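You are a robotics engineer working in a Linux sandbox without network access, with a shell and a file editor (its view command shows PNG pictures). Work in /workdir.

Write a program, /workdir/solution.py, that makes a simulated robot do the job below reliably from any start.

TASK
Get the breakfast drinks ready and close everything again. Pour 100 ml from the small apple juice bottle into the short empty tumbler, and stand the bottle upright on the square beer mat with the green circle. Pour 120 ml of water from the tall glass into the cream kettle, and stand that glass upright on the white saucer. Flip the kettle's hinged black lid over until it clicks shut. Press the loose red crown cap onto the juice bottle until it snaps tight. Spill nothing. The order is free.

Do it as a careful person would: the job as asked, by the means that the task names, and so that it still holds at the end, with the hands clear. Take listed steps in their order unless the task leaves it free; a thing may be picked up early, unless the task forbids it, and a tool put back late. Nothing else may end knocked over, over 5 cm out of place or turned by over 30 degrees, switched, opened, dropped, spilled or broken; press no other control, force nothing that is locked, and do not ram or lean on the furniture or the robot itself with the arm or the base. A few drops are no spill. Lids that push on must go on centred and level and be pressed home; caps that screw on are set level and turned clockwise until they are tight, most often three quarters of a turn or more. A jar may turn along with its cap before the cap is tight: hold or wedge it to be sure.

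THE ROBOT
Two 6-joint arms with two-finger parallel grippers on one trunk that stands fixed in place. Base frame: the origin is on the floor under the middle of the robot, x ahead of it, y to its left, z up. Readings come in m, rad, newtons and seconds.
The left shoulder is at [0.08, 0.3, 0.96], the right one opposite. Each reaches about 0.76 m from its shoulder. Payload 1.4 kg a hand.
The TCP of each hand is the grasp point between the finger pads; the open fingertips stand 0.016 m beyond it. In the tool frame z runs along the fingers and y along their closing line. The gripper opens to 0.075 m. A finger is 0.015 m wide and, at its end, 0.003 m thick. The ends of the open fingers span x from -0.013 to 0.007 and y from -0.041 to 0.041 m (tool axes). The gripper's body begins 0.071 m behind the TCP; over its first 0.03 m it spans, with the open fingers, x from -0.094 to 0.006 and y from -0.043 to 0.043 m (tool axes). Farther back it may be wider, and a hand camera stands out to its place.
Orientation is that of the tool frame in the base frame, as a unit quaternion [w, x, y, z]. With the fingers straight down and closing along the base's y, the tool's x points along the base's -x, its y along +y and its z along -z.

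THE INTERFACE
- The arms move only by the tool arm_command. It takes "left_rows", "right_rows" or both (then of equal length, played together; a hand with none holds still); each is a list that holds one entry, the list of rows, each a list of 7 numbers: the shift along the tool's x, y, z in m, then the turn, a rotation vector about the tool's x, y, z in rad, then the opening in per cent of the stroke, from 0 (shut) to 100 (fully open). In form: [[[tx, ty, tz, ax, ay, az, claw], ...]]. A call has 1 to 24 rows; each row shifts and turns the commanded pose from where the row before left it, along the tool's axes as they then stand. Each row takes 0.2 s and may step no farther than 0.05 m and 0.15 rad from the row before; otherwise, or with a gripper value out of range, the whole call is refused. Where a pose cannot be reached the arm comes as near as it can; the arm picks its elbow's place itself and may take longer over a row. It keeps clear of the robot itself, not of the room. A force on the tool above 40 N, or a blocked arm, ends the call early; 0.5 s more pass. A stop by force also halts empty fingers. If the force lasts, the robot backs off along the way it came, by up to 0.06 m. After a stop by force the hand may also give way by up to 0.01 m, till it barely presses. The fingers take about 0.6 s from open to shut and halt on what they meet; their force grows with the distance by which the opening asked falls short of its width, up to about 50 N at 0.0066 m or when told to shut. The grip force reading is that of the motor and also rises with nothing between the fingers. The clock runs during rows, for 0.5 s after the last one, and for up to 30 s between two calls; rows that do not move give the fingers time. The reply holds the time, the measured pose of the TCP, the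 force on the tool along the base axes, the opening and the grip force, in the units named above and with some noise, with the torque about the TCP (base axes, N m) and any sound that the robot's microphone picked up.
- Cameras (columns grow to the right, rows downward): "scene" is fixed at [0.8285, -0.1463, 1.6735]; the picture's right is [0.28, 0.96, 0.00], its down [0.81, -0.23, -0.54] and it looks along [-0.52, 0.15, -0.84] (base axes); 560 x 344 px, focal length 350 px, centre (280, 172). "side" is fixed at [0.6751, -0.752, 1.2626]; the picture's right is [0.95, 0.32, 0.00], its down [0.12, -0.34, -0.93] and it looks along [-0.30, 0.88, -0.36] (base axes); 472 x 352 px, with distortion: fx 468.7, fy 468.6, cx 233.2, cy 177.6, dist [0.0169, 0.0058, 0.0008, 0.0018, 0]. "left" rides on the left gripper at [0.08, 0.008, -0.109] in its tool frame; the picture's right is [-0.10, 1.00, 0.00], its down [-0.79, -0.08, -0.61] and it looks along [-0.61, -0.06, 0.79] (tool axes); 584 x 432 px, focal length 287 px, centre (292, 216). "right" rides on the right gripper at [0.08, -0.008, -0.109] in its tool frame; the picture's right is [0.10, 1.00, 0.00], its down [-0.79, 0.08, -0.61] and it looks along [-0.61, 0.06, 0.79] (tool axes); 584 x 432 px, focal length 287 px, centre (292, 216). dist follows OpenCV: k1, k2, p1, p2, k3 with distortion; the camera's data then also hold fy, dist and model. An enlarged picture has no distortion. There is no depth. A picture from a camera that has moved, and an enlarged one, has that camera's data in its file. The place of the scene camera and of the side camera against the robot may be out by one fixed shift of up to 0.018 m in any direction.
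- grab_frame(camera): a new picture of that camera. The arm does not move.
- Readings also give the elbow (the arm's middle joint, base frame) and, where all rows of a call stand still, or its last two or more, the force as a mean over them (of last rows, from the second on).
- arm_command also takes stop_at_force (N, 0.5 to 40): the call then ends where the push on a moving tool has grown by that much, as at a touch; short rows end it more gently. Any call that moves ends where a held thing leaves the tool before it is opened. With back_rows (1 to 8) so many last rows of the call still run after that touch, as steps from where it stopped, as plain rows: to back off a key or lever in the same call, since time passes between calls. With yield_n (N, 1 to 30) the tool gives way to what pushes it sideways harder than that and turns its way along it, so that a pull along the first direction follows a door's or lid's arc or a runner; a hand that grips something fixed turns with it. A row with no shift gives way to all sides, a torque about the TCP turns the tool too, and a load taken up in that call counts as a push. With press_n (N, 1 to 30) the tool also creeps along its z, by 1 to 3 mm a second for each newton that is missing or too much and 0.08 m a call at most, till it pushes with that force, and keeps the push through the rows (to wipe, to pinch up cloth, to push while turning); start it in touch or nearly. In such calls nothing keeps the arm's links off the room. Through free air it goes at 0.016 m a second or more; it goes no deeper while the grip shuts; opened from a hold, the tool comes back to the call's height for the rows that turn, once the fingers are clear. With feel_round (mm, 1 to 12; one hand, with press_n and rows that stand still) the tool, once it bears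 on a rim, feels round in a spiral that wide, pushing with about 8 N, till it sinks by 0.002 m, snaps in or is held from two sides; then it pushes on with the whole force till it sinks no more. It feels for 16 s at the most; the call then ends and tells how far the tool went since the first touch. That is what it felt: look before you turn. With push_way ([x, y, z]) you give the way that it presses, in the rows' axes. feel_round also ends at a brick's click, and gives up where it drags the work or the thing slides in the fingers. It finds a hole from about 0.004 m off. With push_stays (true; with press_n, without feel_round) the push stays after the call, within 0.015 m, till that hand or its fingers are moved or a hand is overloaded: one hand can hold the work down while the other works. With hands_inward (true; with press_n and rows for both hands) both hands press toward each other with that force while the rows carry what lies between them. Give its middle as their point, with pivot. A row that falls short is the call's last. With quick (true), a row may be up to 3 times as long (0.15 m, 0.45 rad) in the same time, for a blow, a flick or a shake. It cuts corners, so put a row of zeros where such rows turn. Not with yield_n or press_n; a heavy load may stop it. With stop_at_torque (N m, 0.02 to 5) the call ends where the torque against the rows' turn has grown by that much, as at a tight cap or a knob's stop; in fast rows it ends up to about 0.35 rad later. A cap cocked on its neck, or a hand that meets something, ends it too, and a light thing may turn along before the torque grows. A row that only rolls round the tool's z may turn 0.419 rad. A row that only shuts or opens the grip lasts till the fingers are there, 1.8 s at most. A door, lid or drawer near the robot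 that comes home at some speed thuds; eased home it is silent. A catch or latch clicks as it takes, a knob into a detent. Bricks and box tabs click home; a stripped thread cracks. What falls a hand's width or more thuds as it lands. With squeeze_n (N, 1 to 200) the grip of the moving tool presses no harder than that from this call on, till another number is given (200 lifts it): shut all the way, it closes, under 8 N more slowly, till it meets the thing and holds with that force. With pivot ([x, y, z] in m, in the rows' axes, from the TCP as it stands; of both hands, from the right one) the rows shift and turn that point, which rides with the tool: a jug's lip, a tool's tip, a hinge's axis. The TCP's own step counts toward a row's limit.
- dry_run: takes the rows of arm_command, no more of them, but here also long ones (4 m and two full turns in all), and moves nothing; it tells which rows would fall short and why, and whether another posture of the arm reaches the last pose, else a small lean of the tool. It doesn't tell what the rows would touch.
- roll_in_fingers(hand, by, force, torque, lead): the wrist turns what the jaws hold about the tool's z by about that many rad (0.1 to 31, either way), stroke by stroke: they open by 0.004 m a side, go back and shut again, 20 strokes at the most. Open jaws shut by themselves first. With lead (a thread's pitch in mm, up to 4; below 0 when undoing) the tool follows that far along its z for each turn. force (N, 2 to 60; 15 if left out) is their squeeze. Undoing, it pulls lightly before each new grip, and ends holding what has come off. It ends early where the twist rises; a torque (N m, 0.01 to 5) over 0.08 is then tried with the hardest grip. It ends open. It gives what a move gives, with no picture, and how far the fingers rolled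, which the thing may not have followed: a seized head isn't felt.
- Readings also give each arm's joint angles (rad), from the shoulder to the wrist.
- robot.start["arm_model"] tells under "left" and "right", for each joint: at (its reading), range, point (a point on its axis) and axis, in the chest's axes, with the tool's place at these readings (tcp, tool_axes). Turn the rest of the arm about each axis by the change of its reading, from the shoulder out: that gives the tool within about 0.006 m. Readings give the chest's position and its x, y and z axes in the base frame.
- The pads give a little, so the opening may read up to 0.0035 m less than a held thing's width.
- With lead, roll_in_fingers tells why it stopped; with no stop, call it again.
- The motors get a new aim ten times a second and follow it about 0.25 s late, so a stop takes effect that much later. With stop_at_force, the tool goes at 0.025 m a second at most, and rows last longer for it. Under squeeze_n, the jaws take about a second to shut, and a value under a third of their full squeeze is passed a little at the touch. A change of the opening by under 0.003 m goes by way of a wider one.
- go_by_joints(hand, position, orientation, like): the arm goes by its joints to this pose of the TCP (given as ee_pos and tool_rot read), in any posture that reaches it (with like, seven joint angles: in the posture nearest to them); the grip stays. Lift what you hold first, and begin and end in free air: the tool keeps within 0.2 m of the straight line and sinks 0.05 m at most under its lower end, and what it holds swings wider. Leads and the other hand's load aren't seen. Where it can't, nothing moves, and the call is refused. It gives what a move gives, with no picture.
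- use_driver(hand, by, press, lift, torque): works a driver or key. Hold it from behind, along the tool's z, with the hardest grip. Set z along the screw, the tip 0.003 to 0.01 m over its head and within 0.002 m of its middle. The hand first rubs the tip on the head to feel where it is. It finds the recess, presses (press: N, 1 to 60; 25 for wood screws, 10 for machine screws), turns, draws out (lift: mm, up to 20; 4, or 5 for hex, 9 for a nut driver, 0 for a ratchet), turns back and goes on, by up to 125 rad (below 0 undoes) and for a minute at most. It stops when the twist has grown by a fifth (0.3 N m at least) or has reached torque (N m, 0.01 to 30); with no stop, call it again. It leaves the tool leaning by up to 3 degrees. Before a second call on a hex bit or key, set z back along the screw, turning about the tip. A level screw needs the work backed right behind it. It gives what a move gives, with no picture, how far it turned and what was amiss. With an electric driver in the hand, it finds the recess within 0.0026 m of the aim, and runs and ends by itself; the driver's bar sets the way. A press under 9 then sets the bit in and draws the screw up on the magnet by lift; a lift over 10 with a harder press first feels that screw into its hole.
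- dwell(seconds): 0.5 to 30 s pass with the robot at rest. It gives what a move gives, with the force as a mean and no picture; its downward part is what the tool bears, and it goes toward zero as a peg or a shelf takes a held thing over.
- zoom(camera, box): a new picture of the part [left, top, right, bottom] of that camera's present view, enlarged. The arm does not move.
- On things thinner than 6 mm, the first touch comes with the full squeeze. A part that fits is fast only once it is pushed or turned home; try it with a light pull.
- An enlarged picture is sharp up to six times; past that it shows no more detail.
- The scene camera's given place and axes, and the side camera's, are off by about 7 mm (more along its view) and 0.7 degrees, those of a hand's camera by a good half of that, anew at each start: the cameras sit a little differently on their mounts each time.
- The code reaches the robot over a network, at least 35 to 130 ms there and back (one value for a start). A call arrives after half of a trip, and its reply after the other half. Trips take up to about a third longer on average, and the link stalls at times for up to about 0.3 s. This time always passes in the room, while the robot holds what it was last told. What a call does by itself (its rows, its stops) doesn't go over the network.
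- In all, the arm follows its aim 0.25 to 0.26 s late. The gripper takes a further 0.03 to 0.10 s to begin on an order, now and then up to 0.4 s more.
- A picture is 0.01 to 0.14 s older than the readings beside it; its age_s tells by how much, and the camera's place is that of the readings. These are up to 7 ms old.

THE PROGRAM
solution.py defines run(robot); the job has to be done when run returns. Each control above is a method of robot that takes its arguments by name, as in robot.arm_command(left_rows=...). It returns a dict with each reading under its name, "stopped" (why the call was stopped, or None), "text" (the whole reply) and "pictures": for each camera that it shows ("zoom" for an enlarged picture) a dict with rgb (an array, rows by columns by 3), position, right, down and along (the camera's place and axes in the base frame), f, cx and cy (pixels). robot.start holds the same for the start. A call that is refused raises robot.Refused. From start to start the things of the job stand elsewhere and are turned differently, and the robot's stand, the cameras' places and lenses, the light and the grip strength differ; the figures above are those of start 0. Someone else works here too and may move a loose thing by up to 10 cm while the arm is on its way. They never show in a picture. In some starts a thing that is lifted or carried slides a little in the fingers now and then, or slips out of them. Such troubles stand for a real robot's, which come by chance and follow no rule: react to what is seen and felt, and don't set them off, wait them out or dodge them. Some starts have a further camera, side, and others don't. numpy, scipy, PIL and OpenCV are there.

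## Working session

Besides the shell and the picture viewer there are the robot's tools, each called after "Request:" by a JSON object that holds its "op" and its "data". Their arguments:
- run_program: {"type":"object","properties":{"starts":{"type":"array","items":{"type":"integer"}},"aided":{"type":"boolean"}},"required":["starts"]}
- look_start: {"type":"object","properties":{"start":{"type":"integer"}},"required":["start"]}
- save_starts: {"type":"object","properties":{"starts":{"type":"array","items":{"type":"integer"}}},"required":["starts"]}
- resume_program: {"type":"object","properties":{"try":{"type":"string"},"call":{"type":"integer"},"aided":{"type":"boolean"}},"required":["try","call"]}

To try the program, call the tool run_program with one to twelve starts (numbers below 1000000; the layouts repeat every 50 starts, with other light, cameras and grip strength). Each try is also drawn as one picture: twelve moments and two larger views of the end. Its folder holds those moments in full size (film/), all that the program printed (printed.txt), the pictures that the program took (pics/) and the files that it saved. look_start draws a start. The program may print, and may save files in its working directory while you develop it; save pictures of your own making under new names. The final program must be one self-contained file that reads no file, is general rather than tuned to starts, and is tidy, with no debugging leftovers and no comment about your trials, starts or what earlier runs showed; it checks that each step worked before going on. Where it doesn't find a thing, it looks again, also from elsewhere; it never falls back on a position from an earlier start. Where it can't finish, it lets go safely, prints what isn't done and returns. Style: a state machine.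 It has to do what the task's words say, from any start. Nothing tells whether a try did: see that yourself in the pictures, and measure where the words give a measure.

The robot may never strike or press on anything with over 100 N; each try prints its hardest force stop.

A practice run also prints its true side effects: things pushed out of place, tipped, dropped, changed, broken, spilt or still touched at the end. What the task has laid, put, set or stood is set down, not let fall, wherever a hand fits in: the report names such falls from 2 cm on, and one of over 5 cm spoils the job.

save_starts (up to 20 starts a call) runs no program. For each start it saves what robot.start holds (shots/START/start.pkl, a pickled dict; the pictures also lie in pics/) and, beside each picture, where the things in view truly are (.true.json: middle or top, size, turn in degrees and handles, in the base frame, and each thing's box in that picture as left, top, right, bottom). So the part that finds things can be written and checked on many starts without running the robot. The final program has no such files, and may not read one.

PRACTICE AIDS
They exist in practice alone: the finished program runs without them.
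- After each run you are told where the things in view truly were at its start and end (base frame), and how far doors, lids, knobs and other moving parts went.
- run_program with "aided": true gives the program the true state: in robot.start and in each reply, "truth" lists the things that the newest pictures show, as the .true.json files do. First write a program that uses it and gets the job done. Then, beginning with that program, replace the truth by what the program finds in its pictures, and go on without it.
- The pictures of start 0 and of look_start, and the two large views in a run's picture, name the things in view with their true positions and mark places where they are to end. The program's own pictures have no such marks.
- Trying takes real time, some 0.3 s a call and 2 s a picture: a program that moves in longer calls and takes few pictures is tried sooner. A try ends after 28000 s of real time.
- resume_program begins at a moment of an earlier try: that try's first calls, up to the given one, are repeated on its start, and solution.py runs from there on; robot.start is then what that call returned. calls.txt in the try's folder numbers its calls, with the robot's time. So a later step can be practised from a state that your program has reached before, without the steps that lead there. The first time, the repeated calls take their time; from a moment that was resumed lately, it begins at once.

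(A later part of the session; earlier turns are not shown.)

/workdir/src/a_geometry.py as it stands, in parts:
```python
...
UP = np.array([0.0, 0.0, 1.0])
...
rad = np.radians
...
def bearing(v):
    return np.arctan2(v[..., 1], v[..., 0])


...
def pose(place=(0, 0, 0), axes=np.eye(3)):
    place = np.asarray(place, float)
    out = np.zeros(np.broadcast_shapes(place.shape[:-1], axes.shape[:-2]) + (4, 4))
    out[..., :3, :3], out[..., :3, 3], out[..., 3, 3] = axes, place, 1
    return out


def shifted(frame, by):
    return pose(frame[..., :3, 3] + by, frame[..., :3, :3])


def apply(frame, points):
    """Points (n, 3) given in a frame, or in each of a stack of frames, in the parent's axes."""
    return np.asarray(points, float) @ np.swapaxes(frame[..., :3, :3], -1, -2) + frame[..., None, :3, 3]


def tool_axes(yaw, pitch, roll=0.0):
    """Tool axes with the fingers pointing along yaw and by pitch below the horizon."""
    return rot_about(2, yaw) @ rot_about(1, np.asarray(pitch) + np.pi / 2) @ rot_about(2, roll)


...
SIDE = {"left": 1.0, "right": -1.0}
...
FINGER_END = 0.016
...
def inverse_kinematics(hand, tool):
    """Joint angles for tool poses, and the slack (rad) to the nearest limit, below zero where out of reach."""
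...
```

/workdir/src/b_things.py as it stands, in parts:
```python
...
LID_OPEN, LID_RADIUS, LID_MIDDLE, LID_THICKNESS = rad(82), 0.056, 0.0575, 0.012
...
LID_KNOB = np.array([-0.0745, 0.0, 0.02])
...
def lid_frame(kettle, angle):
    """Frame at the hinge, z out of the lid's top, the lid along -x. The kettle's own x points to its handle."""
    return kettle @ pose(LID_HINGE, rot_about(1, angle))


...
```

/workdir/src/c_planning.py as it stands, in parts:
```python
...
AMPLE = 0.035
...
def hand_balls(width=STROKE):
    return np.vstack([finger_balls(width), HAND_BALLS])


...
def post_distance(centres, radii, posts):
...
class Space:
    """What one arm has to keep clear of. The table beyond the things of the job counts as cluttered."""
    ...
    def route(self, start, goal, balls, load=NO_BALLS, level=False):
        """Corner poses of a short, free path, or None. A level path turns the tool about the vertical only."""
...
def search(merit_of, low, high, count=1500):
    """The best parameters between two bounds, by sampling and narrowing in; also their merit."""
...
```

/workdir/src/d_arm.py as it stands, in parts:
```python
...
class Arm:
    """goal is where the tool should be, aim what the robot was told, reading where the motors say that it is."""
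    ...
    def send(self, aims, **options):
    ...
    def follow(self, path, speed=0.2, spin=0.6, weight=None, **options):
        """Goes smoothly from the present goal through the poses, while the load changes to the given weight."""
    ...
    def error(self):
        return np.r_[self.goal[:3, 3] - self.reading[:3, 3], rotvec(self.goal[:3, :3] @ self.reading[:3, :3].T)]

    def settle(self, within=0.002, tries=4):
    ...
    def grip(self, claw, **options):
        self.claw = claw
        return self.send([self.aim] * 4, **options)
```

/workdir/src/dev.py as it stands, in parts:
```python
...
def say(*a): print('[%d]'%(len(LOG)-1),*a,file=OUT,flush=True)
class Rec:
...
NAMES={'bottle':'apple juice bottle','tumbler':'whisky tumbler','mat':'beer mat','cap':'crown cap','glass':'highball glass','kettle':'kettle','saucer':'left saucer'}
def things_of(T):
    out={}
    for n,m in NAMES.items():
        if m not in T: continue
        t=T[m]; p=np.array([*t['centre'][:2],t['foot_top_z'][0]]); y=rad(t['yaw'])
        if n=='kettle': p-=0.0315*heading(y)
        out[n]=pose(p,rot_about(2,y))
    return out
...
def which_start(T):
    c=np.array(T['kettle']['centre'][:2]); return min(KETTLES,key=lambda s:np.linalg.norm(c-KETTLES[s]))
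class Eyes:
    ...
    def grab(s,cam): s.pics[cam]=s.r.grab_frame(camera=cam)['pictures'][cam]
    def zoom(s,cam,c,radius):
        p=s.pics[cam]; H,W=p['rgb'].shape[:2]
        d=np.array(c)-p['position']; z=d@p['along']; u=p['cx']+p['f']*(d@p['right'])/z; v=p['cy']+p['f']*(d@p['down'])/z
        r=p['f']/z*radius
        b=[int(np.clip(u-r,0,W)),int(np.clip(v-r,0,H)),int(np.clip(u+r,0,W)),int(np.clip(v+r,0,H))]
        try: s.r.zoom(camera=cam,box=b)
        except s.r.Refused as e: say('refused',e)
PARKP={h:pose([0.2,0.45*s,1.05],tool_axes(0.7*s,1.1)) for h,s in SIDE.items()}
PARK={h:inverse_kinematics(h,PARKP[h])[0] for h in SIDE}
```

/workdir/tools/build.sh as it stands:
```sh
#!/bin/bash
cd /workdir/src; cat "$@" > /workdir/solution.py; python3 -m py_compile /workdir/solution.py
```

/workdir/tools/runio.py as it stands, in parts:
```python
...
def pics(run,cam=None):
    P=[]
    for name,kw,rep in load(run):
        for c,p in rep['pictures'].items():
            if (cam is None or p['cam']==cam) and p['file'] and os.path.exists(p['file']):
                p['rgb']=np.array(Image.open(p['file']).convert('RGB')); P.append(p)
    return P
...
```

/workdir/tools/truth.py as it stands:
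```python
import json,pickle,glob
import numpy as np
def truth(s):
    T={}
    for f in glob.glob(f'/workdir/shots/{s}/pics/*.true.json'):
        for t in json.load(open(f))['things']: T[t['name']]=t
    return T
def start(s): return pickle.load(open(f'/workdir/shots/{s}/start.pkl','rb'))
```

View /workdir/view/a.png

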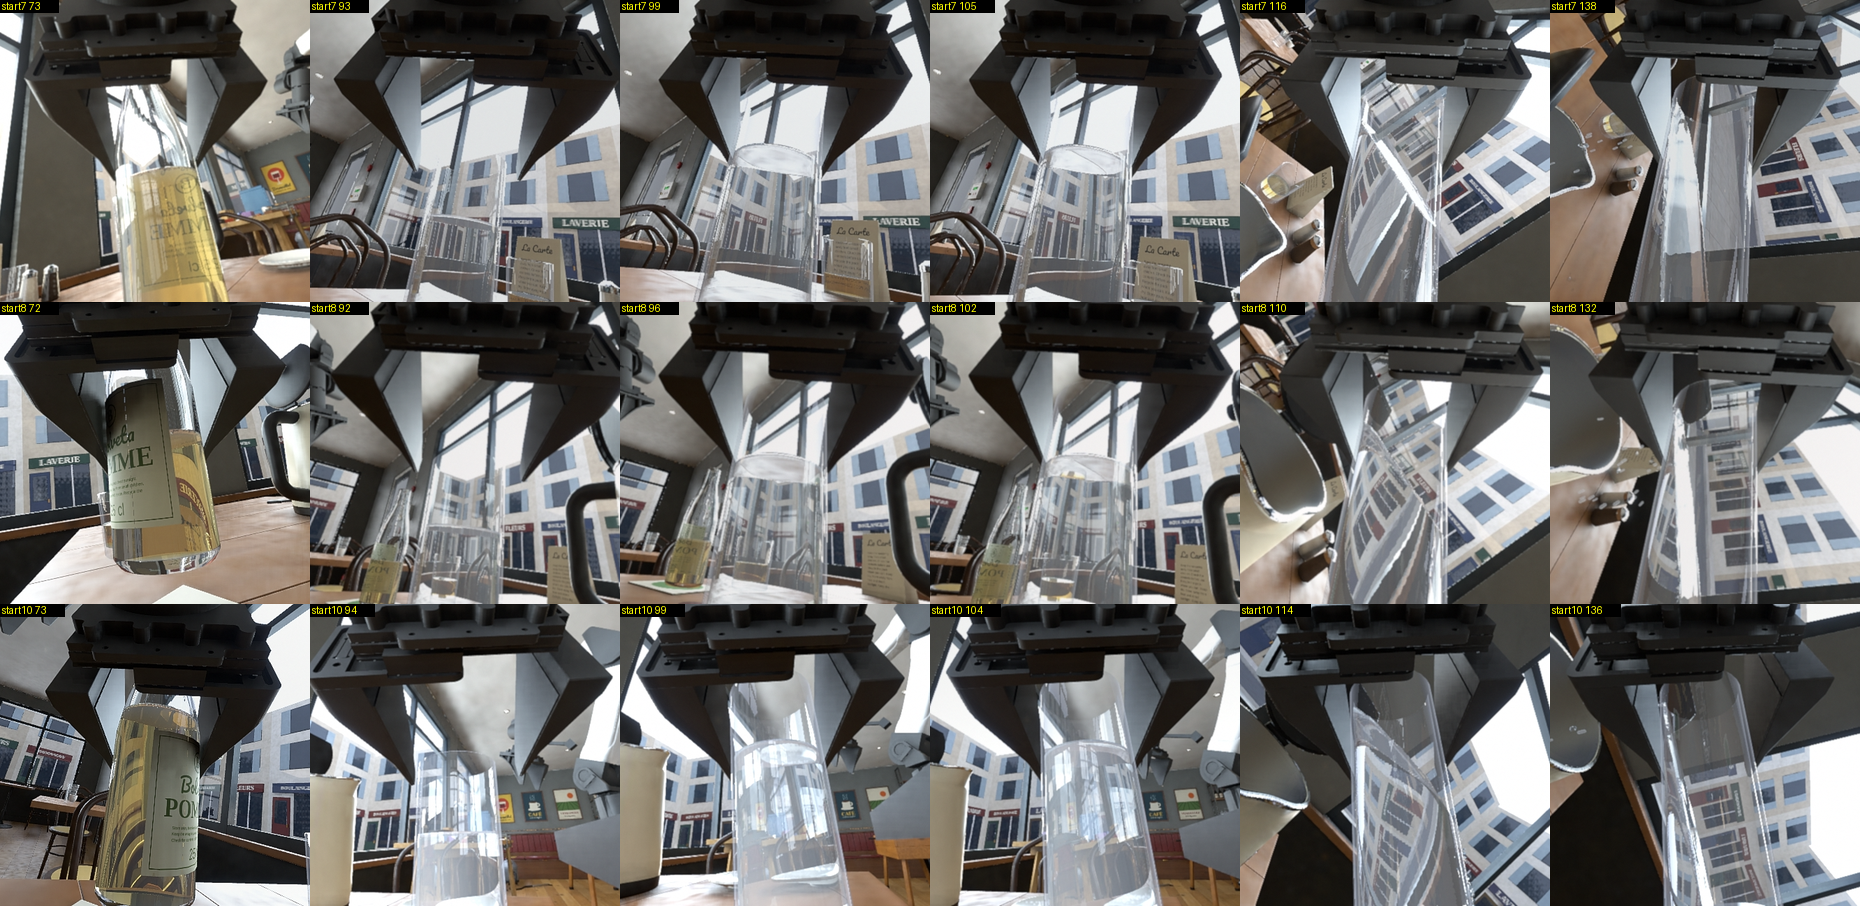

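```bash
cd /workdir; cat >> src/c_planning.py <<'E'


def lid_stroke(kettle, choice, angles):
    """Tool poses whose shut fingertips lie on the lid's top at these angles.

    choice: the touched spot (from the hinge, to the side), the tool's yaw and pitch at first and at last, its roll.
    """
    reach, aside, yaw, pitch, last_yaw, last_pitch, roll = np.moveaxis(choice, -1, 0)
    done = np.clip(1 - angles / LID_OPEN, 0, 1)
    axes = tool_axes(yaw + done * (last_yaw - yaw), pitch + done * (last_pitch - pitch), roll)
    spot = np.stack([-reach, aside, 0 * reach + LID_TOP + 0.004], -1)
    return lid_frame(kettle, angles) @ pose(spot, np.swapaxes(lid_frame(kettle, angles)[..., :3, :3], -1, -2) @ axes) \
        @ pose([0.003, 0, 0.004 - FINGER_END])


def plan_lid(space, kettle):
    """The best stroke that folds the lid shut, in a space without the lid; also its merit."""
    angles = rad([112, 82, 62, 42, 21, 0])
    to_lid = np.linalg.inv(lid_frame(kettle, np.minimum(angles, LID_OPEN)))
    balls = hand_balls(0)[4:]
    lid = [[-LID_MIDDLE, 0, LID_RADIUS, LID_TOP - LID_THICKNESS, LID_TOP, 0], [*LID_KNOB[:2], 0.013, 0, 0.028, 0]]

    def merit_of(choices):
        tools = lid_stroke(kettle, choices[:, None], angles)
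        joints, slack = inverse_kinematics(space.hand, tools)
        good = (slack.min(1) > 0) & (np.abs(np.diff(joints, axis=1)).max((1, 2)) < 0.7)
        room = np.full(len(choices), -0.2)
        from_lid = post_distance(apply(to_lid @ tools[good], balls[:, :3]), balls[:, 3], lid)
        room[good] = np.minimum(space.room(tools[good], balls) + 0.01, from_lid + 0.012).min(1)
        reach, aside, yaw, pitch, last_yaw, last_pitch, roll = choices.T
        on_lid = np.minimum(LID_RADIUS - np.hypot(reach - LID_MIDDLE, aside), np.hypot(reach + LID_KNOB[0], aside) - 0.008)
        return (np.minimum(room, AMPLE) + 2 * np.minimum(on_lid - 0.018, 0) + 0.2 * reach + 0.006 * np.sin(last_pitch)
                - 0.004 * (np.abs(last_yaw - yaw) + np.abs(last_pitch - pitch)) - 0.001 * np.abs(roll))

    return search(merit_of, [0.055, -0.036, -1.9, -0.1, -1.9, 0.3, -1.9], [0.095, 0.036, 1.9, 1.5, 1.9, 1.5, 1.9], 5000)
E
sed -i 's/^LID_OPEN, LID_RADIUS, LID_MIDDLE, LID_THICKNESS = .*/LID_OPEN, LID_RADIUS, LID_MIDDLE, LID_TOP, LID_THICKNESS = rad(82), 0.056, 0.0575, 0.006, 0.012/' src/b_things.py
cat > /tmp/t.py <<'E'
import sys,time; sys.path.insert(0,'/workdir/tools')
for f in ('a_geometry','b_things','c_planning'): exec(open('/workdir/src/%s.py'%f).read())
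import os; os.chdir('/tmp'); exec(open('/workdir/src/dev.py').read())
from truth import truth
for s in range(0,35,2):
    T=truth(s); T=T if isinstance(T,dict) else {t['name']:t for t in T}
    W=things_of(T); t0=time.time()
    for n,st in (('bottle','mat'),('glass','saucer')):
        if st in W: W[n]=W[st]
    R=[(plan_lid(Space(h,W,None,PARK),W['kettle']),h) for h in SIDE]
    (c,m),h=max(R,key=lambda r:r[0][1])
    print(s,'yaw %4.0f'%np.degrees(bearing(W['kettle'][:3,0])),h,'%.3f'%m,[round(float(r[0][1]),3) for r in R],c[:2].round(3),np.degrees(c[2:]).round(),'%.1fs'%(time.time()-t0))
print([t for n,t in T.items() if 'lid' in n])
E
OMP_NUM_THREADS=1 python3 /tmp/t.py
```

```text
0 yaw -166 right 0.048 [0.041, 0.048] [0.069 0.036] [26. 23. 30. 66. 69.] 0.8s
2 yaw   80 left 0.043 [0.043, 0.035] [0.08  0.028] [-56.  29. -45.  33.   9.] 0.6s
4 yaw  -94 right 0.047 [0.034, 0.047] [ 0.071 -0.035] [63. 20. 39. 47. -2.] 0.5s
6 yaw  112 right 0.045 [0.041, 0.045] [0.086 0.024] [-31.  11.   1.  39. -13.] 0.5s
8 yaw   90 left 0.044 [0.044, 0.04] [0.085 0.026] [-44.  31. -47.  38.  43.] 0.4s
10 yaw    1 right 0.032 [0.028, 0.032] [ 0.084 -0.027] [38. 29. 36. 54. 44.] 0.5s
12 yaw   -8 right 0.032 [-0.177, 0.032] [ 0.093 -0.017] [19. 34. 19. 32. 32.] 0.3s
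14 yaw   32 left 0.038 [0.038, 0.031] [0.083 0.027] [-90.   2. -79.  30.   6.] 0.5s
16 yaw  179 right 0.047 [0.045, 0.047] [0.061 0.035] [18.  9. 17. 54. 22.] 0.6s
18 yaw -158 right 0.044 [0.041, 0.044] [0.077 0.032] [41. 13. 41. 33.  1.] 0.4s
20 yaw -103 right 0.048 [0.034, 0.048] [ 0.072 -0.035] [52. 16. 41. 46.  5.] 0.4s
22 yaw    1 right 0.033 [0.029, 0.033] [ 0.088 -0.022] [53. 23. 54. 30. 31.] 0.5s
24 yaw   41 left 0.044 [0.044, 0.038] [0.081 0.029] [-85.  17. -81.  42. -36.] 0.6s
26 yaw  176 right 0.048 [0.034, 0.048] [0.066 0.036] [ 6. 11.  6. 72. 97.] 0.5s
28 yaw  -27 right 0.036 [0.003, 0.036] [ 0.083 -0.028] [42. 32. 29. 51. 45.] 0.5s
30 yaw  -16 right 0.036 [0.024, 0.036] [ 0.082 -0.029] [49. 30. 49. 52. 50.] 0.5s
32 yaw  -78 right 0.046 [0.02, 0.046] [ 0.076 -0.032] [64. 21. 62. 47. 19.] 0.5s
34 yaw -178 right 0.047 [0.042, 0.047] [0.062 0.036] [ 27.  17.  29.  56. -43.] 0.6s
[{'name': 'kettle lid', 'centre': [0.573, -0.096, 1.002], 'handles': [[0.552, -0.096, 1.022]], 'moves': 'turns', 'axis': [0.03, -1.0, 0.0], 'pivot': [0.565, -0.096, 0.945], 'now': 81.8, 'shut_open': [0.0, 82.0]}]
```

```bash
cd /workdir; python3 - <<'E'
import sys; sys.path.insert(0,'tools')
from truth import truth
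for s in range(35):
    T=truth(s); T=T if isinstance(T,dict) else {t['name']:t for t in T}
    b=T.get('apple juice bottle')
    if b and b['centre'][0]<0.51: print(s,b['centre'],T['kettle']['yaw'])
E
cat > src/exp9.py <<'E'
def run(robot):
    robot=Rec(robot); A={h:Arm(robot,h) for h in SIDE}; E=Eyes(robot)
    for h in SIDE: A[h].follow([shifted(A[h].aim,[-0.08,0,0.1]),PARKP[h]])
    E.grab('scene'); S=which_start(robot.T); W=things_of(robot.T); K=W['kettle']
    (c,m),h=max([(plan_lid(Space(h,W,None,PARK),K),h) for h in SIDE],key=lambda r:r[0][1]); a=A[h]; say(h,m,c)
    def tell(w): say(w,'lid',robot.T['kettle lid']['now'],'err',(a.error()[:3]*1e3).round(1),a.reply[a.hand+'_contact_force'],'kettle',robot.T['kettle']['centre'])
    st=lambda t:lid_stroke(K,c,rad(np.array(t,float)))
    a.grip(0); a.follow(Space(h,W,LID_OPEN,PARK).route(a.goal,st([112])[0],hand_balls(0))); a.settle(0.004,2); tell('ready'); E.grab(h)
    a.follow(st([100,85,70]),speed=0.05); tell(70)
    a.follow(st([55,40]),speed=0.05); tell(40)
    if S==1:
        a.follow(st([55,70]),speed=0.05); tell('back 70'); a.follow(st([55,40]),speed=0.05)
    a.follow(st([25,10]),speed=0.05); tell(10)
    a.follow(st([0]),speed=0.03); tell(0); a.load_point=np.array([0,0,0.014])
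    for w in (1,2,4,6,9,12):
        r=a.follow([a.goal],weight=-w); tell('press %g'%w)
        if 'click' in r['text']: break
    a.follow([a.goal],weight=0); a.follow([shifted(a.goal,0.05*UP)],speed=0.08); tell('off'); a.trim=np.zeros(6)
    a.follow(Space(h,W,0.,PARK).route(a.goal,PARKP[h],hand_balls(0))); a.grip(100); E.zoom('scene',K[:3,3]+0.2*UP,0.13)
    a=A['left']; h='left'; sp=Space(h,W,0.,PARK,['cap']); cap=W['cap'][:3,3]; mouth=W['bottle'][:3,3]+0.19*UP
    g=pose([-0.003,0,FINGER_END-0.0015-0.004]); gi=np.linalg.inv(g)
    def best(p,space):
        T=pose(p,tool_axes(rad(np.arange(-180,180,5.)),np.pi/2))@gi
        r=np.minimum(np.minimum(space.room(T,hand_balls(0.05),reaching_down=6),space.room(shifted(T,0.04*UP),hand_balls(0.05),reaching_down=6)),0.03)-0.003*np.abs(a.joints(T)[:,5]); say('room',r.max()); return T[r.argmax()]
    def tell(w):
        t=robot.T['crown cap']; b=robot.T[NAMES['bottle']]; say(w,'cap',t['centre'],t.get('tilt'),'model',(a.reading@g)[:3,3],'bottle',b['centre'],b['tilt'],'w',a.width,'err',(a.error()[:3]*1e3).round(1),a.reply[h+'_contact_force'])
    T=best(cap+0.004*UP,sp); a.grip(66)
    a.follow(sp.route(a.goal,shifted(T,0.06*UP),hand_balls(0.05))); a.settle(); E.grab(h)
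    a.follow([shifted(T,0.015*UP)],speed=0.05); a.settle(); E.grab(h)
    a.follow([T],speed=0.03); a.settle(0.0015); tell('down'); a.grip(0); tell('grip')
    a.follow([shifted(T,0.04*UP)],speed=0.05); tell('up'); E.grab(h)
    sp=Space(h,W,0.,PARK,['cap','bottle']); T=best(mouth+0.012*UP,sp); a.trim=np.zeros(6)
    a.follow(Space(h,W,0.,PARK,['cap']).route(a.goal,shifted(T,0.03*UP),hand_balls(0.03))); a.settle(); tell('over'); E.grab(h)
    a.follow([T],speed=0.04); a.settle(0.0015)
    off={1:[0,0,0],10:[0.0025,0,0]}.get(S,[0,0.0045,0])
    for k in range(3):
        T=shifted(a.goal,mouth+0.012*UP+off-robot.T['crown cap']['centre']); a.follow([T]); a.settle(0.001,2); tell('aim')
    E.grab(h); E.pics[h]['rgb']; E.zoom(h,mouth,0.035); E.zoom('scene',mouth,0.04)
    a.follow([shifted(T,-0.012*UP)],speed=0.02); tell('touch'); E.zoom(h,mouth,0.035)
    for k in range(2):
        r=a.send([a.aim]*12,press_n=[12,30][k]) if S==1 else a.send([a.aim]*6,press_n=30,feel_round=6); tell('press'); E.zoom(h,mouth,0.035)
        if 'click' in r['text'] or 'snap' in r['text']: break
    a.grip(70); tell('open'); a.follow([shifted(a.goal,0.05*UP)],speed=0.05); tell('off'); E.zoom('scene',mouth,0.04); E.zoom('side',mouth,0.04)
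E
tools/build.sh a_geometry.py b_things.py c_planning.py dev.py d_arm.py exp9.py
```

```text
1 [0.444, 0.188, 0.841] 23.0
10 [0.501, 0.098, 0.841] 1.0
14 [0.471, 0.128, 0.841] 32.0
15 [0.486, 0.042, 0.841] -17.0
19 [0.476, 0.159, 0.841] -14.0
20 [0.451, 0.236, 0.841] -103.0
26 [0.446, 0.134, 0.841] 176.0
27 [0.431, 0.084, 0.841] 131.0
```

Request:
{"op": "run_program", "data": {"starts": [1,10,20], "aided": true}}

```text
start 1: the program ran to its end; ended at 95 s after 64 calls; force stops 0; side effects: apple juice bottle tipped; spilled 147 ml or g; something was spilt; picture: runs/012_start1/film.png
truly, at the start (base frame, m): apple juice bottle middle [0.444, 0.188, 0.841], turned -75.0 degrees; whisky tumbler middle [0.571, 0.162, 0.79], turned 123.0 degrees; beer mat middle [0.416, 0.303, 0.747], turned -80.0 degrees; highball glass middle [0.545, 0.047, 0.821], turned -138.0 degrees; kettle middle [0.553, -0.143, 0.844], turned 23.0 degrees; left saucer middle [0.281, -0.187, 0.753], turned -2.0 degrees; kettle lid middle [0.573, -0.134, 1.002], turned to 81.8 degrees (shut 0.0, open 82.0); crown cap middle [0.3, 0.11, 0.75], turned 90.0 degrees; kettle switch middle [0.613, -0.222, 0.768], turned to 0.0 degrees (shut 0.0, open 14.0); table menu middle [0.77, 0.19, 0.816], turned -90.0 degrees
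truly, at the end (base frame, m): apple juice bottle middle [0.538, 0.276, 0.772], turned 110.0 degrees; whisky tumbler middle [0.575, 0.163, 0.79], turned 119.0 degrees; beer mat middle [0.413, 0.307, 0.747], turned -82.0 degrees; highball glass middle [0.545, 0.047, 0.821], turned -138.0 degrees; kettle middle [0.553, -0.143, 0.844], turned 23.0 degrees; left saucer middle [0.281, -0.187, 0.753], turned -2.0 degrees; kettle lid middle [0.527, -0.153, 0.945], turned to -0.0 degrees (shut 0.0, open 82.0); crown cap middle [0.424, 0.262, 0.753], turned -62.0 degrees; table menu middle [0.77, 0.19, 0.816], turned -90.0 degrees; salt cellar middle [0.79, 0.07, 0.785], turned 90.0 degrees; pepper pot middle [0.79, 0.02, 0.785], turned 90.0 degrees
truly, parts that move: kettle lid turns from 0 (shut) to 82 (open) degrees: 81.8 at the start, -0 to 81.8 on the way, -0 at the end; kettle switch turns from 0 (shut) to 14 (open) degrees: 0 at the start, 0 to 0 on the way, 0 at the end

start 10: the program crashed; ended at 66 s after 41 calls; force stops 0; side effects: apple juice bottle/cap is still touched; picture: runs/012_start10/film.png
truly, at the start (base frame, m): apple juice bottle middle [0.501, 0.098, 0.841], turned 13.0 degrees; whisky tumbler middle [0.545, 0.238, 0.79], turned 32.0 degrees; beer mat middle [0.347, 0.276, 0.747], turned -132.0 degrees; highball glass middle [0.291, 0.014, 0.821], turned -136.0 degrees; kettle middle [0.61, -0.106, 0.844], turned 1.0 degrees; left saucer middle [0.373, -0.167, 0.753], turned 25.0 degrees; kettle lid middle [0.632, -0.105, 1.002], turned to 81.8 degrees (shut 0.0, open 82.0); crown cap middle [0.3, 0.11, 0.75], turned 90.0 degrees; kettle switch middle [0.636, -0.202, 0.768], turned to 0.0 degrees (shut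 0.0, open 14.0); table menu middle [0.77, 0.19, 0.816], turned -90.0 degrees
truly, at the end (base frame, m): apple juice bottle middle [0.501, 0.098, 0.841], turned 13.0 degrees; whisky tumbler middle [0.545, 0.238, 0.79], turned 32.0 degrees; beer mat middle [0.347, 0.276, 0.747], turned -132.0 degrees; highball glass middle [0.291, 0.014, 0.821], turned -136.0 degrees; kettle middle [0.61, -0.106, 0.844], turned 1.0 degrees; left saucer middle [0.373, -0.167, 0.753], turned 25.0 degrees; kettle lid middle [0.582, -0.105, 0.945], turned to -0.0 degrees (shut 0.0, open 82.0); crown cap middle [0.454, 0.099, 0.941], turned -41.0 degrees; table menu middle [0.77, 0.19, 0.816], turned -90.0 degrees; salt cellar middle [0.79, 0.07, 0.785], turned 90.0 degrees; pepper pot middle [0.79, 0.02, 0.785], turned 90.0 degrees; kettle switch middle [0.636, -0.202, 0.768], turned to 0.0 degrees (shut 0.0, open 14.0)
truly, parts that move: kettle lid turns from 0 (shut) to 82 (open) degrees: 81.8 at the start, -0 to 81.8 on the way, -0 at the end; kettle switch turns from 0 (shut) to 14 (open) degrees: 0 at the start, 0 to 0 on the way, 0 at the end
Traceback (most recent call last):
  File "solution.py", line 695, in run
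    a.follow(Space(h,W,0.,PARK,['cap']).route(a.goal,shifted(T,0.03*UP),hand_balls(0.03))); a.settle(); tell('over'); E.grab(h)
                                                                                            ~~~~~~~~^^
  File "solution.py", line 658, in settle
    self.play([self.goal] * 2)
    ~~~~~~~~~^^^^^^^^^^^^^^^^^
  File "solution.py", line 625, in play
    return self.send(self.aims_for(np.array(goals), weights), **options)
           ~~~~~~~~~^^^^^^^^^^^^^^^^^^^^^^^^^^^^^^^^^^^^^^^^^^^^^^^^^^^^
  File "solution.py", line 615, in send
    reply = self.robot.arm_command(**{self.hand + "_rows": [rows]}, **options)
  File "solution.py", line 543, in f
    t=time.time(); rep=getattr(s.r,name)(**kw); s.log(name,kw,rep,time.time()-t); return rep
                       ~~~~~~~~~~~~~~~~~^^^^^^
Refused: row 1 steps farther than a row can; nothing moved

start 20: the program crashed; ended at 60 s after 34 calls; force stops 0; side effects: apple juice bottle/cap is still touched; picture: runs/012_start20/film.png
truly, at the start (base frame, m): apple juice bottle middle [0.451, 0.236, 0.841], turned 87.0 degrees; whisky tumbler middle [0.605, 0.25, 0.79], turned 67.0 degrees; beer mat middle [0.336, 0.315, 0.747], turned -144.0 degrees; highball glass middle [0.48, 0.051, 0.821], turned 131.0 degrees; kettle middle [0.64, -0.093, 0.844], turned -103.0 degrees; left saucer middle [0.323, -0.026, 0.753], turned -5.0 degrees; kettle lid middle [0.636, -0.114, 1.002], turned to 81.8 degrees (shut 0.0, open 82.0); crown cap middle [0.35, 0.11, 0.75], turned 90.0 degrees; kettle switch middle [0.541, -0.095, 0.768], turned to 0.0 degrees (shut 0.0, open 14.0)
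truly, at the end (base frame, m): apple juice bottle middle [0.451, 0.236, 0.841], turned 87.0 degrees; whisky tumbler middle [0.605, 0.25, 0.79], turned 67.0 degrees; beer mat middle [0.336, 0.315, 0.747], turned -144.0 degrees; highball glass middle [0.48, 0.051, 0.821], turned 131.0 degrees; kettle middle [0.64, -0.093, 0.844], turned -103.0 degrees; left saucer middle [0.323, -0.026, 0.753], turned -5.0 degrees; kettle lid middle [0.647, -0.065, 0.945], turned to -0.0 degrees (shut 0.0, open 82.0); crown cap middle [0.348, 0.111, 0.779], turned 88.0 degrees; kettle switch middle [0.541, -0.094, 0.768], turned to 0.0 degrees (shut 0.0, open 14.0)
truly, parts that move: kettle lid turns from 0 (shut) to 82 (open) degrees: 81.8 at the start, -0 to 81.8 on the way, -0 at the end; kettle switch turns from 0 (shut) to 14 (open) degrees: 0 at the start, 0 to 0 on the way, 0 at the end
Traceback (most recent call last):
  File "solution.py", line 695, in run
    a.follow(Space(h,W,0.,PARK,['cap']).route(a.goal,shifted(T,0.03*UP),hand_balls(0.03))); a.settle(); tell('over'); E.grab(h)
    ~~~~~~~~^^^^^^^^^^^^^^^^^^^^^^^^^^^^^^^^^^^^^^^^^^^^^^^^^^^^^^^^^^^^^^^^^^^^^^^^^^^^^^
  File "solution.py", line 629, in follow
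    path = np.concatenate([[self.goal], path])
ValueError: all the input arrays must have same number of dimensions, but the array at index 0 has 3 dimension(s) and the array at index 1 has 0 dimension(s)
```

```bash
cd /workdir; for s in 1 10 20; do echo == $s; grep -v settle runs/012_start$s/out.txt | cut -c1-330; done
```

```text
== 1
[3] left 0.03593194257649837 [ 0.0803  0.0301 -1.5575  0.1015 -1.5955  0.3625  0.0925]
[6] ready lid 81.8 err [ 0.6 -0.   0.1] [-14.3, 5.4, -2.8] kettle [0.553, -0.143, 0.844]
[8] 70 lid 56.8 err [-3.8 -1.2  8.9] [-1.6, 0.2, -1.7] kettle [0.553, -0.143, 0.844]
[9]    REPLY arm_command None ['heard: click']
[9] 40 lid -0.0 err [-2.2 -0.3  6.4] [6.3, -3.3, 0.0] kettle [0.553, -0.143, 0.844]
[10] back 70 lid -0.0 err [ 2.1  1.1 -3.1] [-4.6, 1.0, -0.5] kettle [0.553, -0.143, 0.844]
[12] 10 lid -0.0 err [-3.2  1.6 -6.9] [4.9, -1.6, 0.8] kettle [0.553, -0.143, 0.844]
[13] 0 lid -0.0 err [ -2.8   3.8 -19.3] [0.3, 0.9, 1.5] kettle [0.553, -0.143, 0.844]
[14] press 1 lid -0.0 err [ -2.8   3.6 -18.9] [1.9, -0.9, 2.5] kettle [0.553, -0.143, 0.844]
[15] press 2 lid -0.0 err [ -2.9   3.6 -18.3] [3.3, -0.6, 5.3] kettle [0.553, -0.143, 0.844]
[16] press 4 lid -0.0 err [ -2.    3.4 -17.3] [4.7, -1.7, 6.6] kettle [0.553, -0.143, 0.844]
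[17] press 6 lid -0.0 err [ -1.5   2.5 -16.4] [2.4, -1.7, 9.5] kettle [0.553, -0.143, 0.844]
[18] press 9 lid -0.0 err [  0.7   2.3 -14.3] [1.3, -1.0, 11.8] kettle [0.553, -0.143, 0.844]
[19] press 12 lid -0.0 err [  2.1   1.6 -12.4] [-2.1, 2.3, 13.3] kettle [0.553, -0.143, 0.844]
[21] off lid -0.0 err [ 0.4 -0.4 -4.4] [-6.0, 3.8, -1.8] kettle [0.553, -0.143, 0.844]
[24] room 0.02992461750955901
[37] down cap [0.3, 0.11, 0.75] 0 model [0.3006 0.1097 0.7514] bottle [0.444, 0.188, 0.841] 0 w 0.0496 err [-0.6  0.2 -1.4] [1.0, -1.5, 5.8]
[38] grip cap [0.304, 0.115, 0.75] 0 model [0.2997 0.1084 0.751 ] bottle [0.444, 0.188, 0.841] 0 w 0.0285 err [ 0.3  1.4 -1. ] [2.1, -2.7, 5.7]
[39] up cap [0.3, 0.121, 0.776] 1 model [0.2941 0.1145 0.7778] bottle [0.444, 0.188, 0.841] 0 w 0.0285 err [ 5.7 -4.4 12.1] [0.0, 0.0, -1.8]
[40] room 0.003122493995564064
[42] over cap [0.441, 0.192, 0.976] 4 model [0.4439 0.1882 0.9791] bottle [0.444, 0.188, 0.841] 0 w 0.0285 err [ 0.1 -0.2 -1.1] [-3.8, 1.7, -1.1]
[48] aim cap [0.443, 0.19, 0.948] 5 model [0.4454 0.1855 0.9518] bottle [0.444, 0.188, 0.841] 0 w 0.0285 err [ 0.6 -0.5  0.2] [-3.2, 1.0, -1.3]
[50] aim cap [0.445, 0.19, 0.949] 4 model [0.4469 0.1839 0.9521] bottle [0.444, 0.188, 0.841] 0 w 0.0285 err [ 0.1 -1.  -0.1] [-3.8, 2.3, -0.1]
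[51] aim cap [0.444, 0.187, 0.947] 5 model [0.4461 0.1815 0.9506] bottle [0.444, 0.188, 0.841] 0 w 0.0285 err [-0.1 -0.5  0.4] [-0.3, 0.9, 0.7]
[55] touch cap [0.446, 0.185, 0.94] 4 model [0.4483 0.1793 0.9435] bottle [0.444, 0.188, 0.841] 0 w 0.0285 err [-2.2  1.7 -4.5] [1.4, 0.1, 3.8]
[57] press cap [0.447, 0.186, 0.94] 2 model [0.4494 0.1812 0.9418] bottle [0.444, 0.188, 0.841] 0 w 0.0285 err [-2.9 -0.1 -2.9] [1.1, -1.4, 12.5]
[59] press cap [0.518, 0.175, 0.933] 16 model [0.5156 0.1684 0.9322] bottle [0.486, 0.181, 0.843] 25 w 0.0285 err [-66.1  12.3   6.8] [2.5, -0.9, 13.8]
[61]    REPLY arm_command None ['heard: thud']
[61] open cap [0.424, 0.262, 0.753] 0 model [0.4493 0.1796 0.865 ] bottle [0.538, 0.276, 0.772] 91 w 0.0528 err [-3.2  1.4 74. ] [-0.2, 0.4, -0.7]
[62] off cap [0.424, 0.262, 0.753] 0 model [0.4454 0.1805 0.9073] bottle [0.538, 0.276, 0.772] 91 w 0.0528 err [ 0.4  0.6 81.7] [0.9, -0.6, -2.1]
== 10
[3] right 0.03162179057852977 [ 0.0842 -0.0267  0.6674  0.5046  0.6299  0.9444  0.7764]
[6] ready lid 81.8 err [-1.   0.1 -1.9] [-7.0, -1.2, -2.4] kettle [0.61, -0.106, 0.844]
[8]    REPLY arm_command None ['heard: click']
[8] 70 lid -0.0 err [-4.2 -2.4  7.8] [6.0, -0.6, 0.5] kettle [0.61, -0.106, 0.844]
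[9] 40 lid -0.0 err [-2.3 -1.3  7.2] [-4.3, -0.6, -2.9] kettle [0.61, -0.106, 0.844]
[10] 10 lid -0.0 err [-1.4 -2.7 -5.3] [2.7, -1.2, 2.2] kettle [0.61, -0.106, 0.844]
[11] 0 lid -0.0 err [-2.  -2.5 -9.5] [-5.6, -1.6, 0.9] kettle [0.61, -0.106, 0.844]
[12] press 1 lid -0.0 err [-2.  -2.4 -9.1] [-3.4, -0.8, 2.5] kettle [0.61, -0.106, 0.844]
[13] press 2 lid -0.0 err [-2.  -2.  -8.9] [-4.0, -1.4, 3.3] kettle [0.61, -0.106, 0.844]
[14] press 4 lid -0.0 err [-2.1 -1.6 -8.5] [2.4, -0.6, 7.0] kettle [0.61, -0.106, 0.844]
[15] press 6 lid -0.0 err [-2.1 -1.6 -7.4] [-1.0, -1.7, 7.9] kettle [0.61, -0.106, 0.844]
[16] press 9 lid -0.0 err [-1.9 -0.7 -6.3] [-6.3, -0.5, 8.4] kettle [0.61, -0.106, 0.844]
[17] press 12 lid -0.0 err [-1.6 -1.2 -5.4] [-0.4, -2.0, 14.5] kettle [0.61, -0.106, 0.844]
[19] off lid -0.0 err [ 0.8 -3.  -0.3] [-10.2, -2.0, -4.2] kettle [0.61, -0.106, 0.844]
[22] room 0.02327681471972308
[35] down cap [0.3, 0.11, 0.75] 0 model [0.3    0.1091 0.7514] bottle [0.501, 0.098, 0.841] 0 w 0.0501 err [ 0.   0.8 -1.4] [1.4, -0.8, 7.9]
[36] grip cap [0.297, 0.113, 0.752] 4 model [0.2953 0.1147 0.7508] bottle [0.501, 0.098, 0.841] 0 w 0.0286 err [ 4.5 -4.6 -0.8] [2.6, 0.1, 8.3]
[37] up cap [0.297, 0.113, 0.776] 4 model [0.2945 0.1149 0.7757] bottle [0.501, 0.098, 0.841] 0 w 0.0286 err [ 5.3 -4.8 14.3] [0.3, 0.4, -2.4]
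[38] room -0.07447508292553663
== 20
[3] right 0.04802933259959319 [ 0.072  -0.0346  0.8995  0.2834  0.7176  0.8026  0.0794]
[6] ready lid 81.8 err [ 0.2  0.7 -0.9] [0.3, 0.2, 0.0] kettle [0.64, -0.093, 0.844]
[8] 70 lid 74.8 err [ 0.8 -0.1 -3.3] [-3.3, -1.7, -0.2] kettle [0.64, -0.093, 0.844]
[9]    REPLY arm_command None ['heard: click']
[9] 40 lid -0.0 err [ 0.7 -1.6 -4. ] [-3.4, -2.1, 0.8] kettle [0.64, -0.093, 0.844]
[10] 10 lid -0.0 err [-0.5 -1.8 -4.5] [-13.0, -6.0, -4.0] kettle [0.64, -0.093, 0.844]
[11] 0 lid -0.0 err [-1.4 -0.9 -5.3] [-6.3, -3.3, -2.0] kettle [0.64, -0.093, 0.844]
[12] press 1 lid -0.0 err [-0.1 -0.5 -2.2] [12.1, 3.2, 5.1] kettle [0.64, -0.093, 0.844]
[13] press 2 lid -0.0 err [-0.  -0.6 -1.7] [4.2, 0.4, 3.8] kettle [0.64, -0.093, 0.844]
[14] press 4 lid -0.0 err [ 0.1 -0.4 -1.2] [5.9, 2.7, 7.5] kettle [0.64, -0.093, 0.844]
[15] press 6 lid -0.0 err [ 0.3 -0.2 -0.3] [4.4, 1.0, 8.6] kettle [0.64, -0.093, 0.844]
[16] press 9 lid -0.0 err [0.8 0.3 1. ] [-7.4, -3.9, 6.6] kettle [0.64, -0.093, 0.844]
[17] press 12 lid -0.0 err [1.3 0.6 2.3] [2.7, -0.3, 13.2] kettle [0.64, -0.093, 0.844]
[19] off lid -0.0 err [ 2.5 -0.2 -2.5] [1.4, 0.7, 1.2] kettle [0.64, -0.093, 0.844]
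[22] room 0.026062383491333753
[31] down cap [0.35, 0.11, 0.75] 0 model [0.3507 0.1093 0.7505] bottle [0.451, 0.236, 0.841] 0 w 0.0499 err [-0.6  0.7 -0.5] [-2.1, 2.3, 3.4]
[32] grip cap [0.356, 0.106, 0.75] 1 model [0.3514 0.1082 0.7504] bottle [0.451, 0.236, 0.841] 0 w 0.0285 err [-1.3  1.8 -0.4] [-1.6, 0.5, 2.2]
[33] up cap [0.349, 0.111, 0.779] 2 model [0.3449 0.1144 0.7799] bottle [0.451, 0.236, 0.841] 0 w 0.0285 err [ 4.9 -4.2 10.1] [1.1, -0.7, -2.5]
[34] room 0.004753540291888363
```

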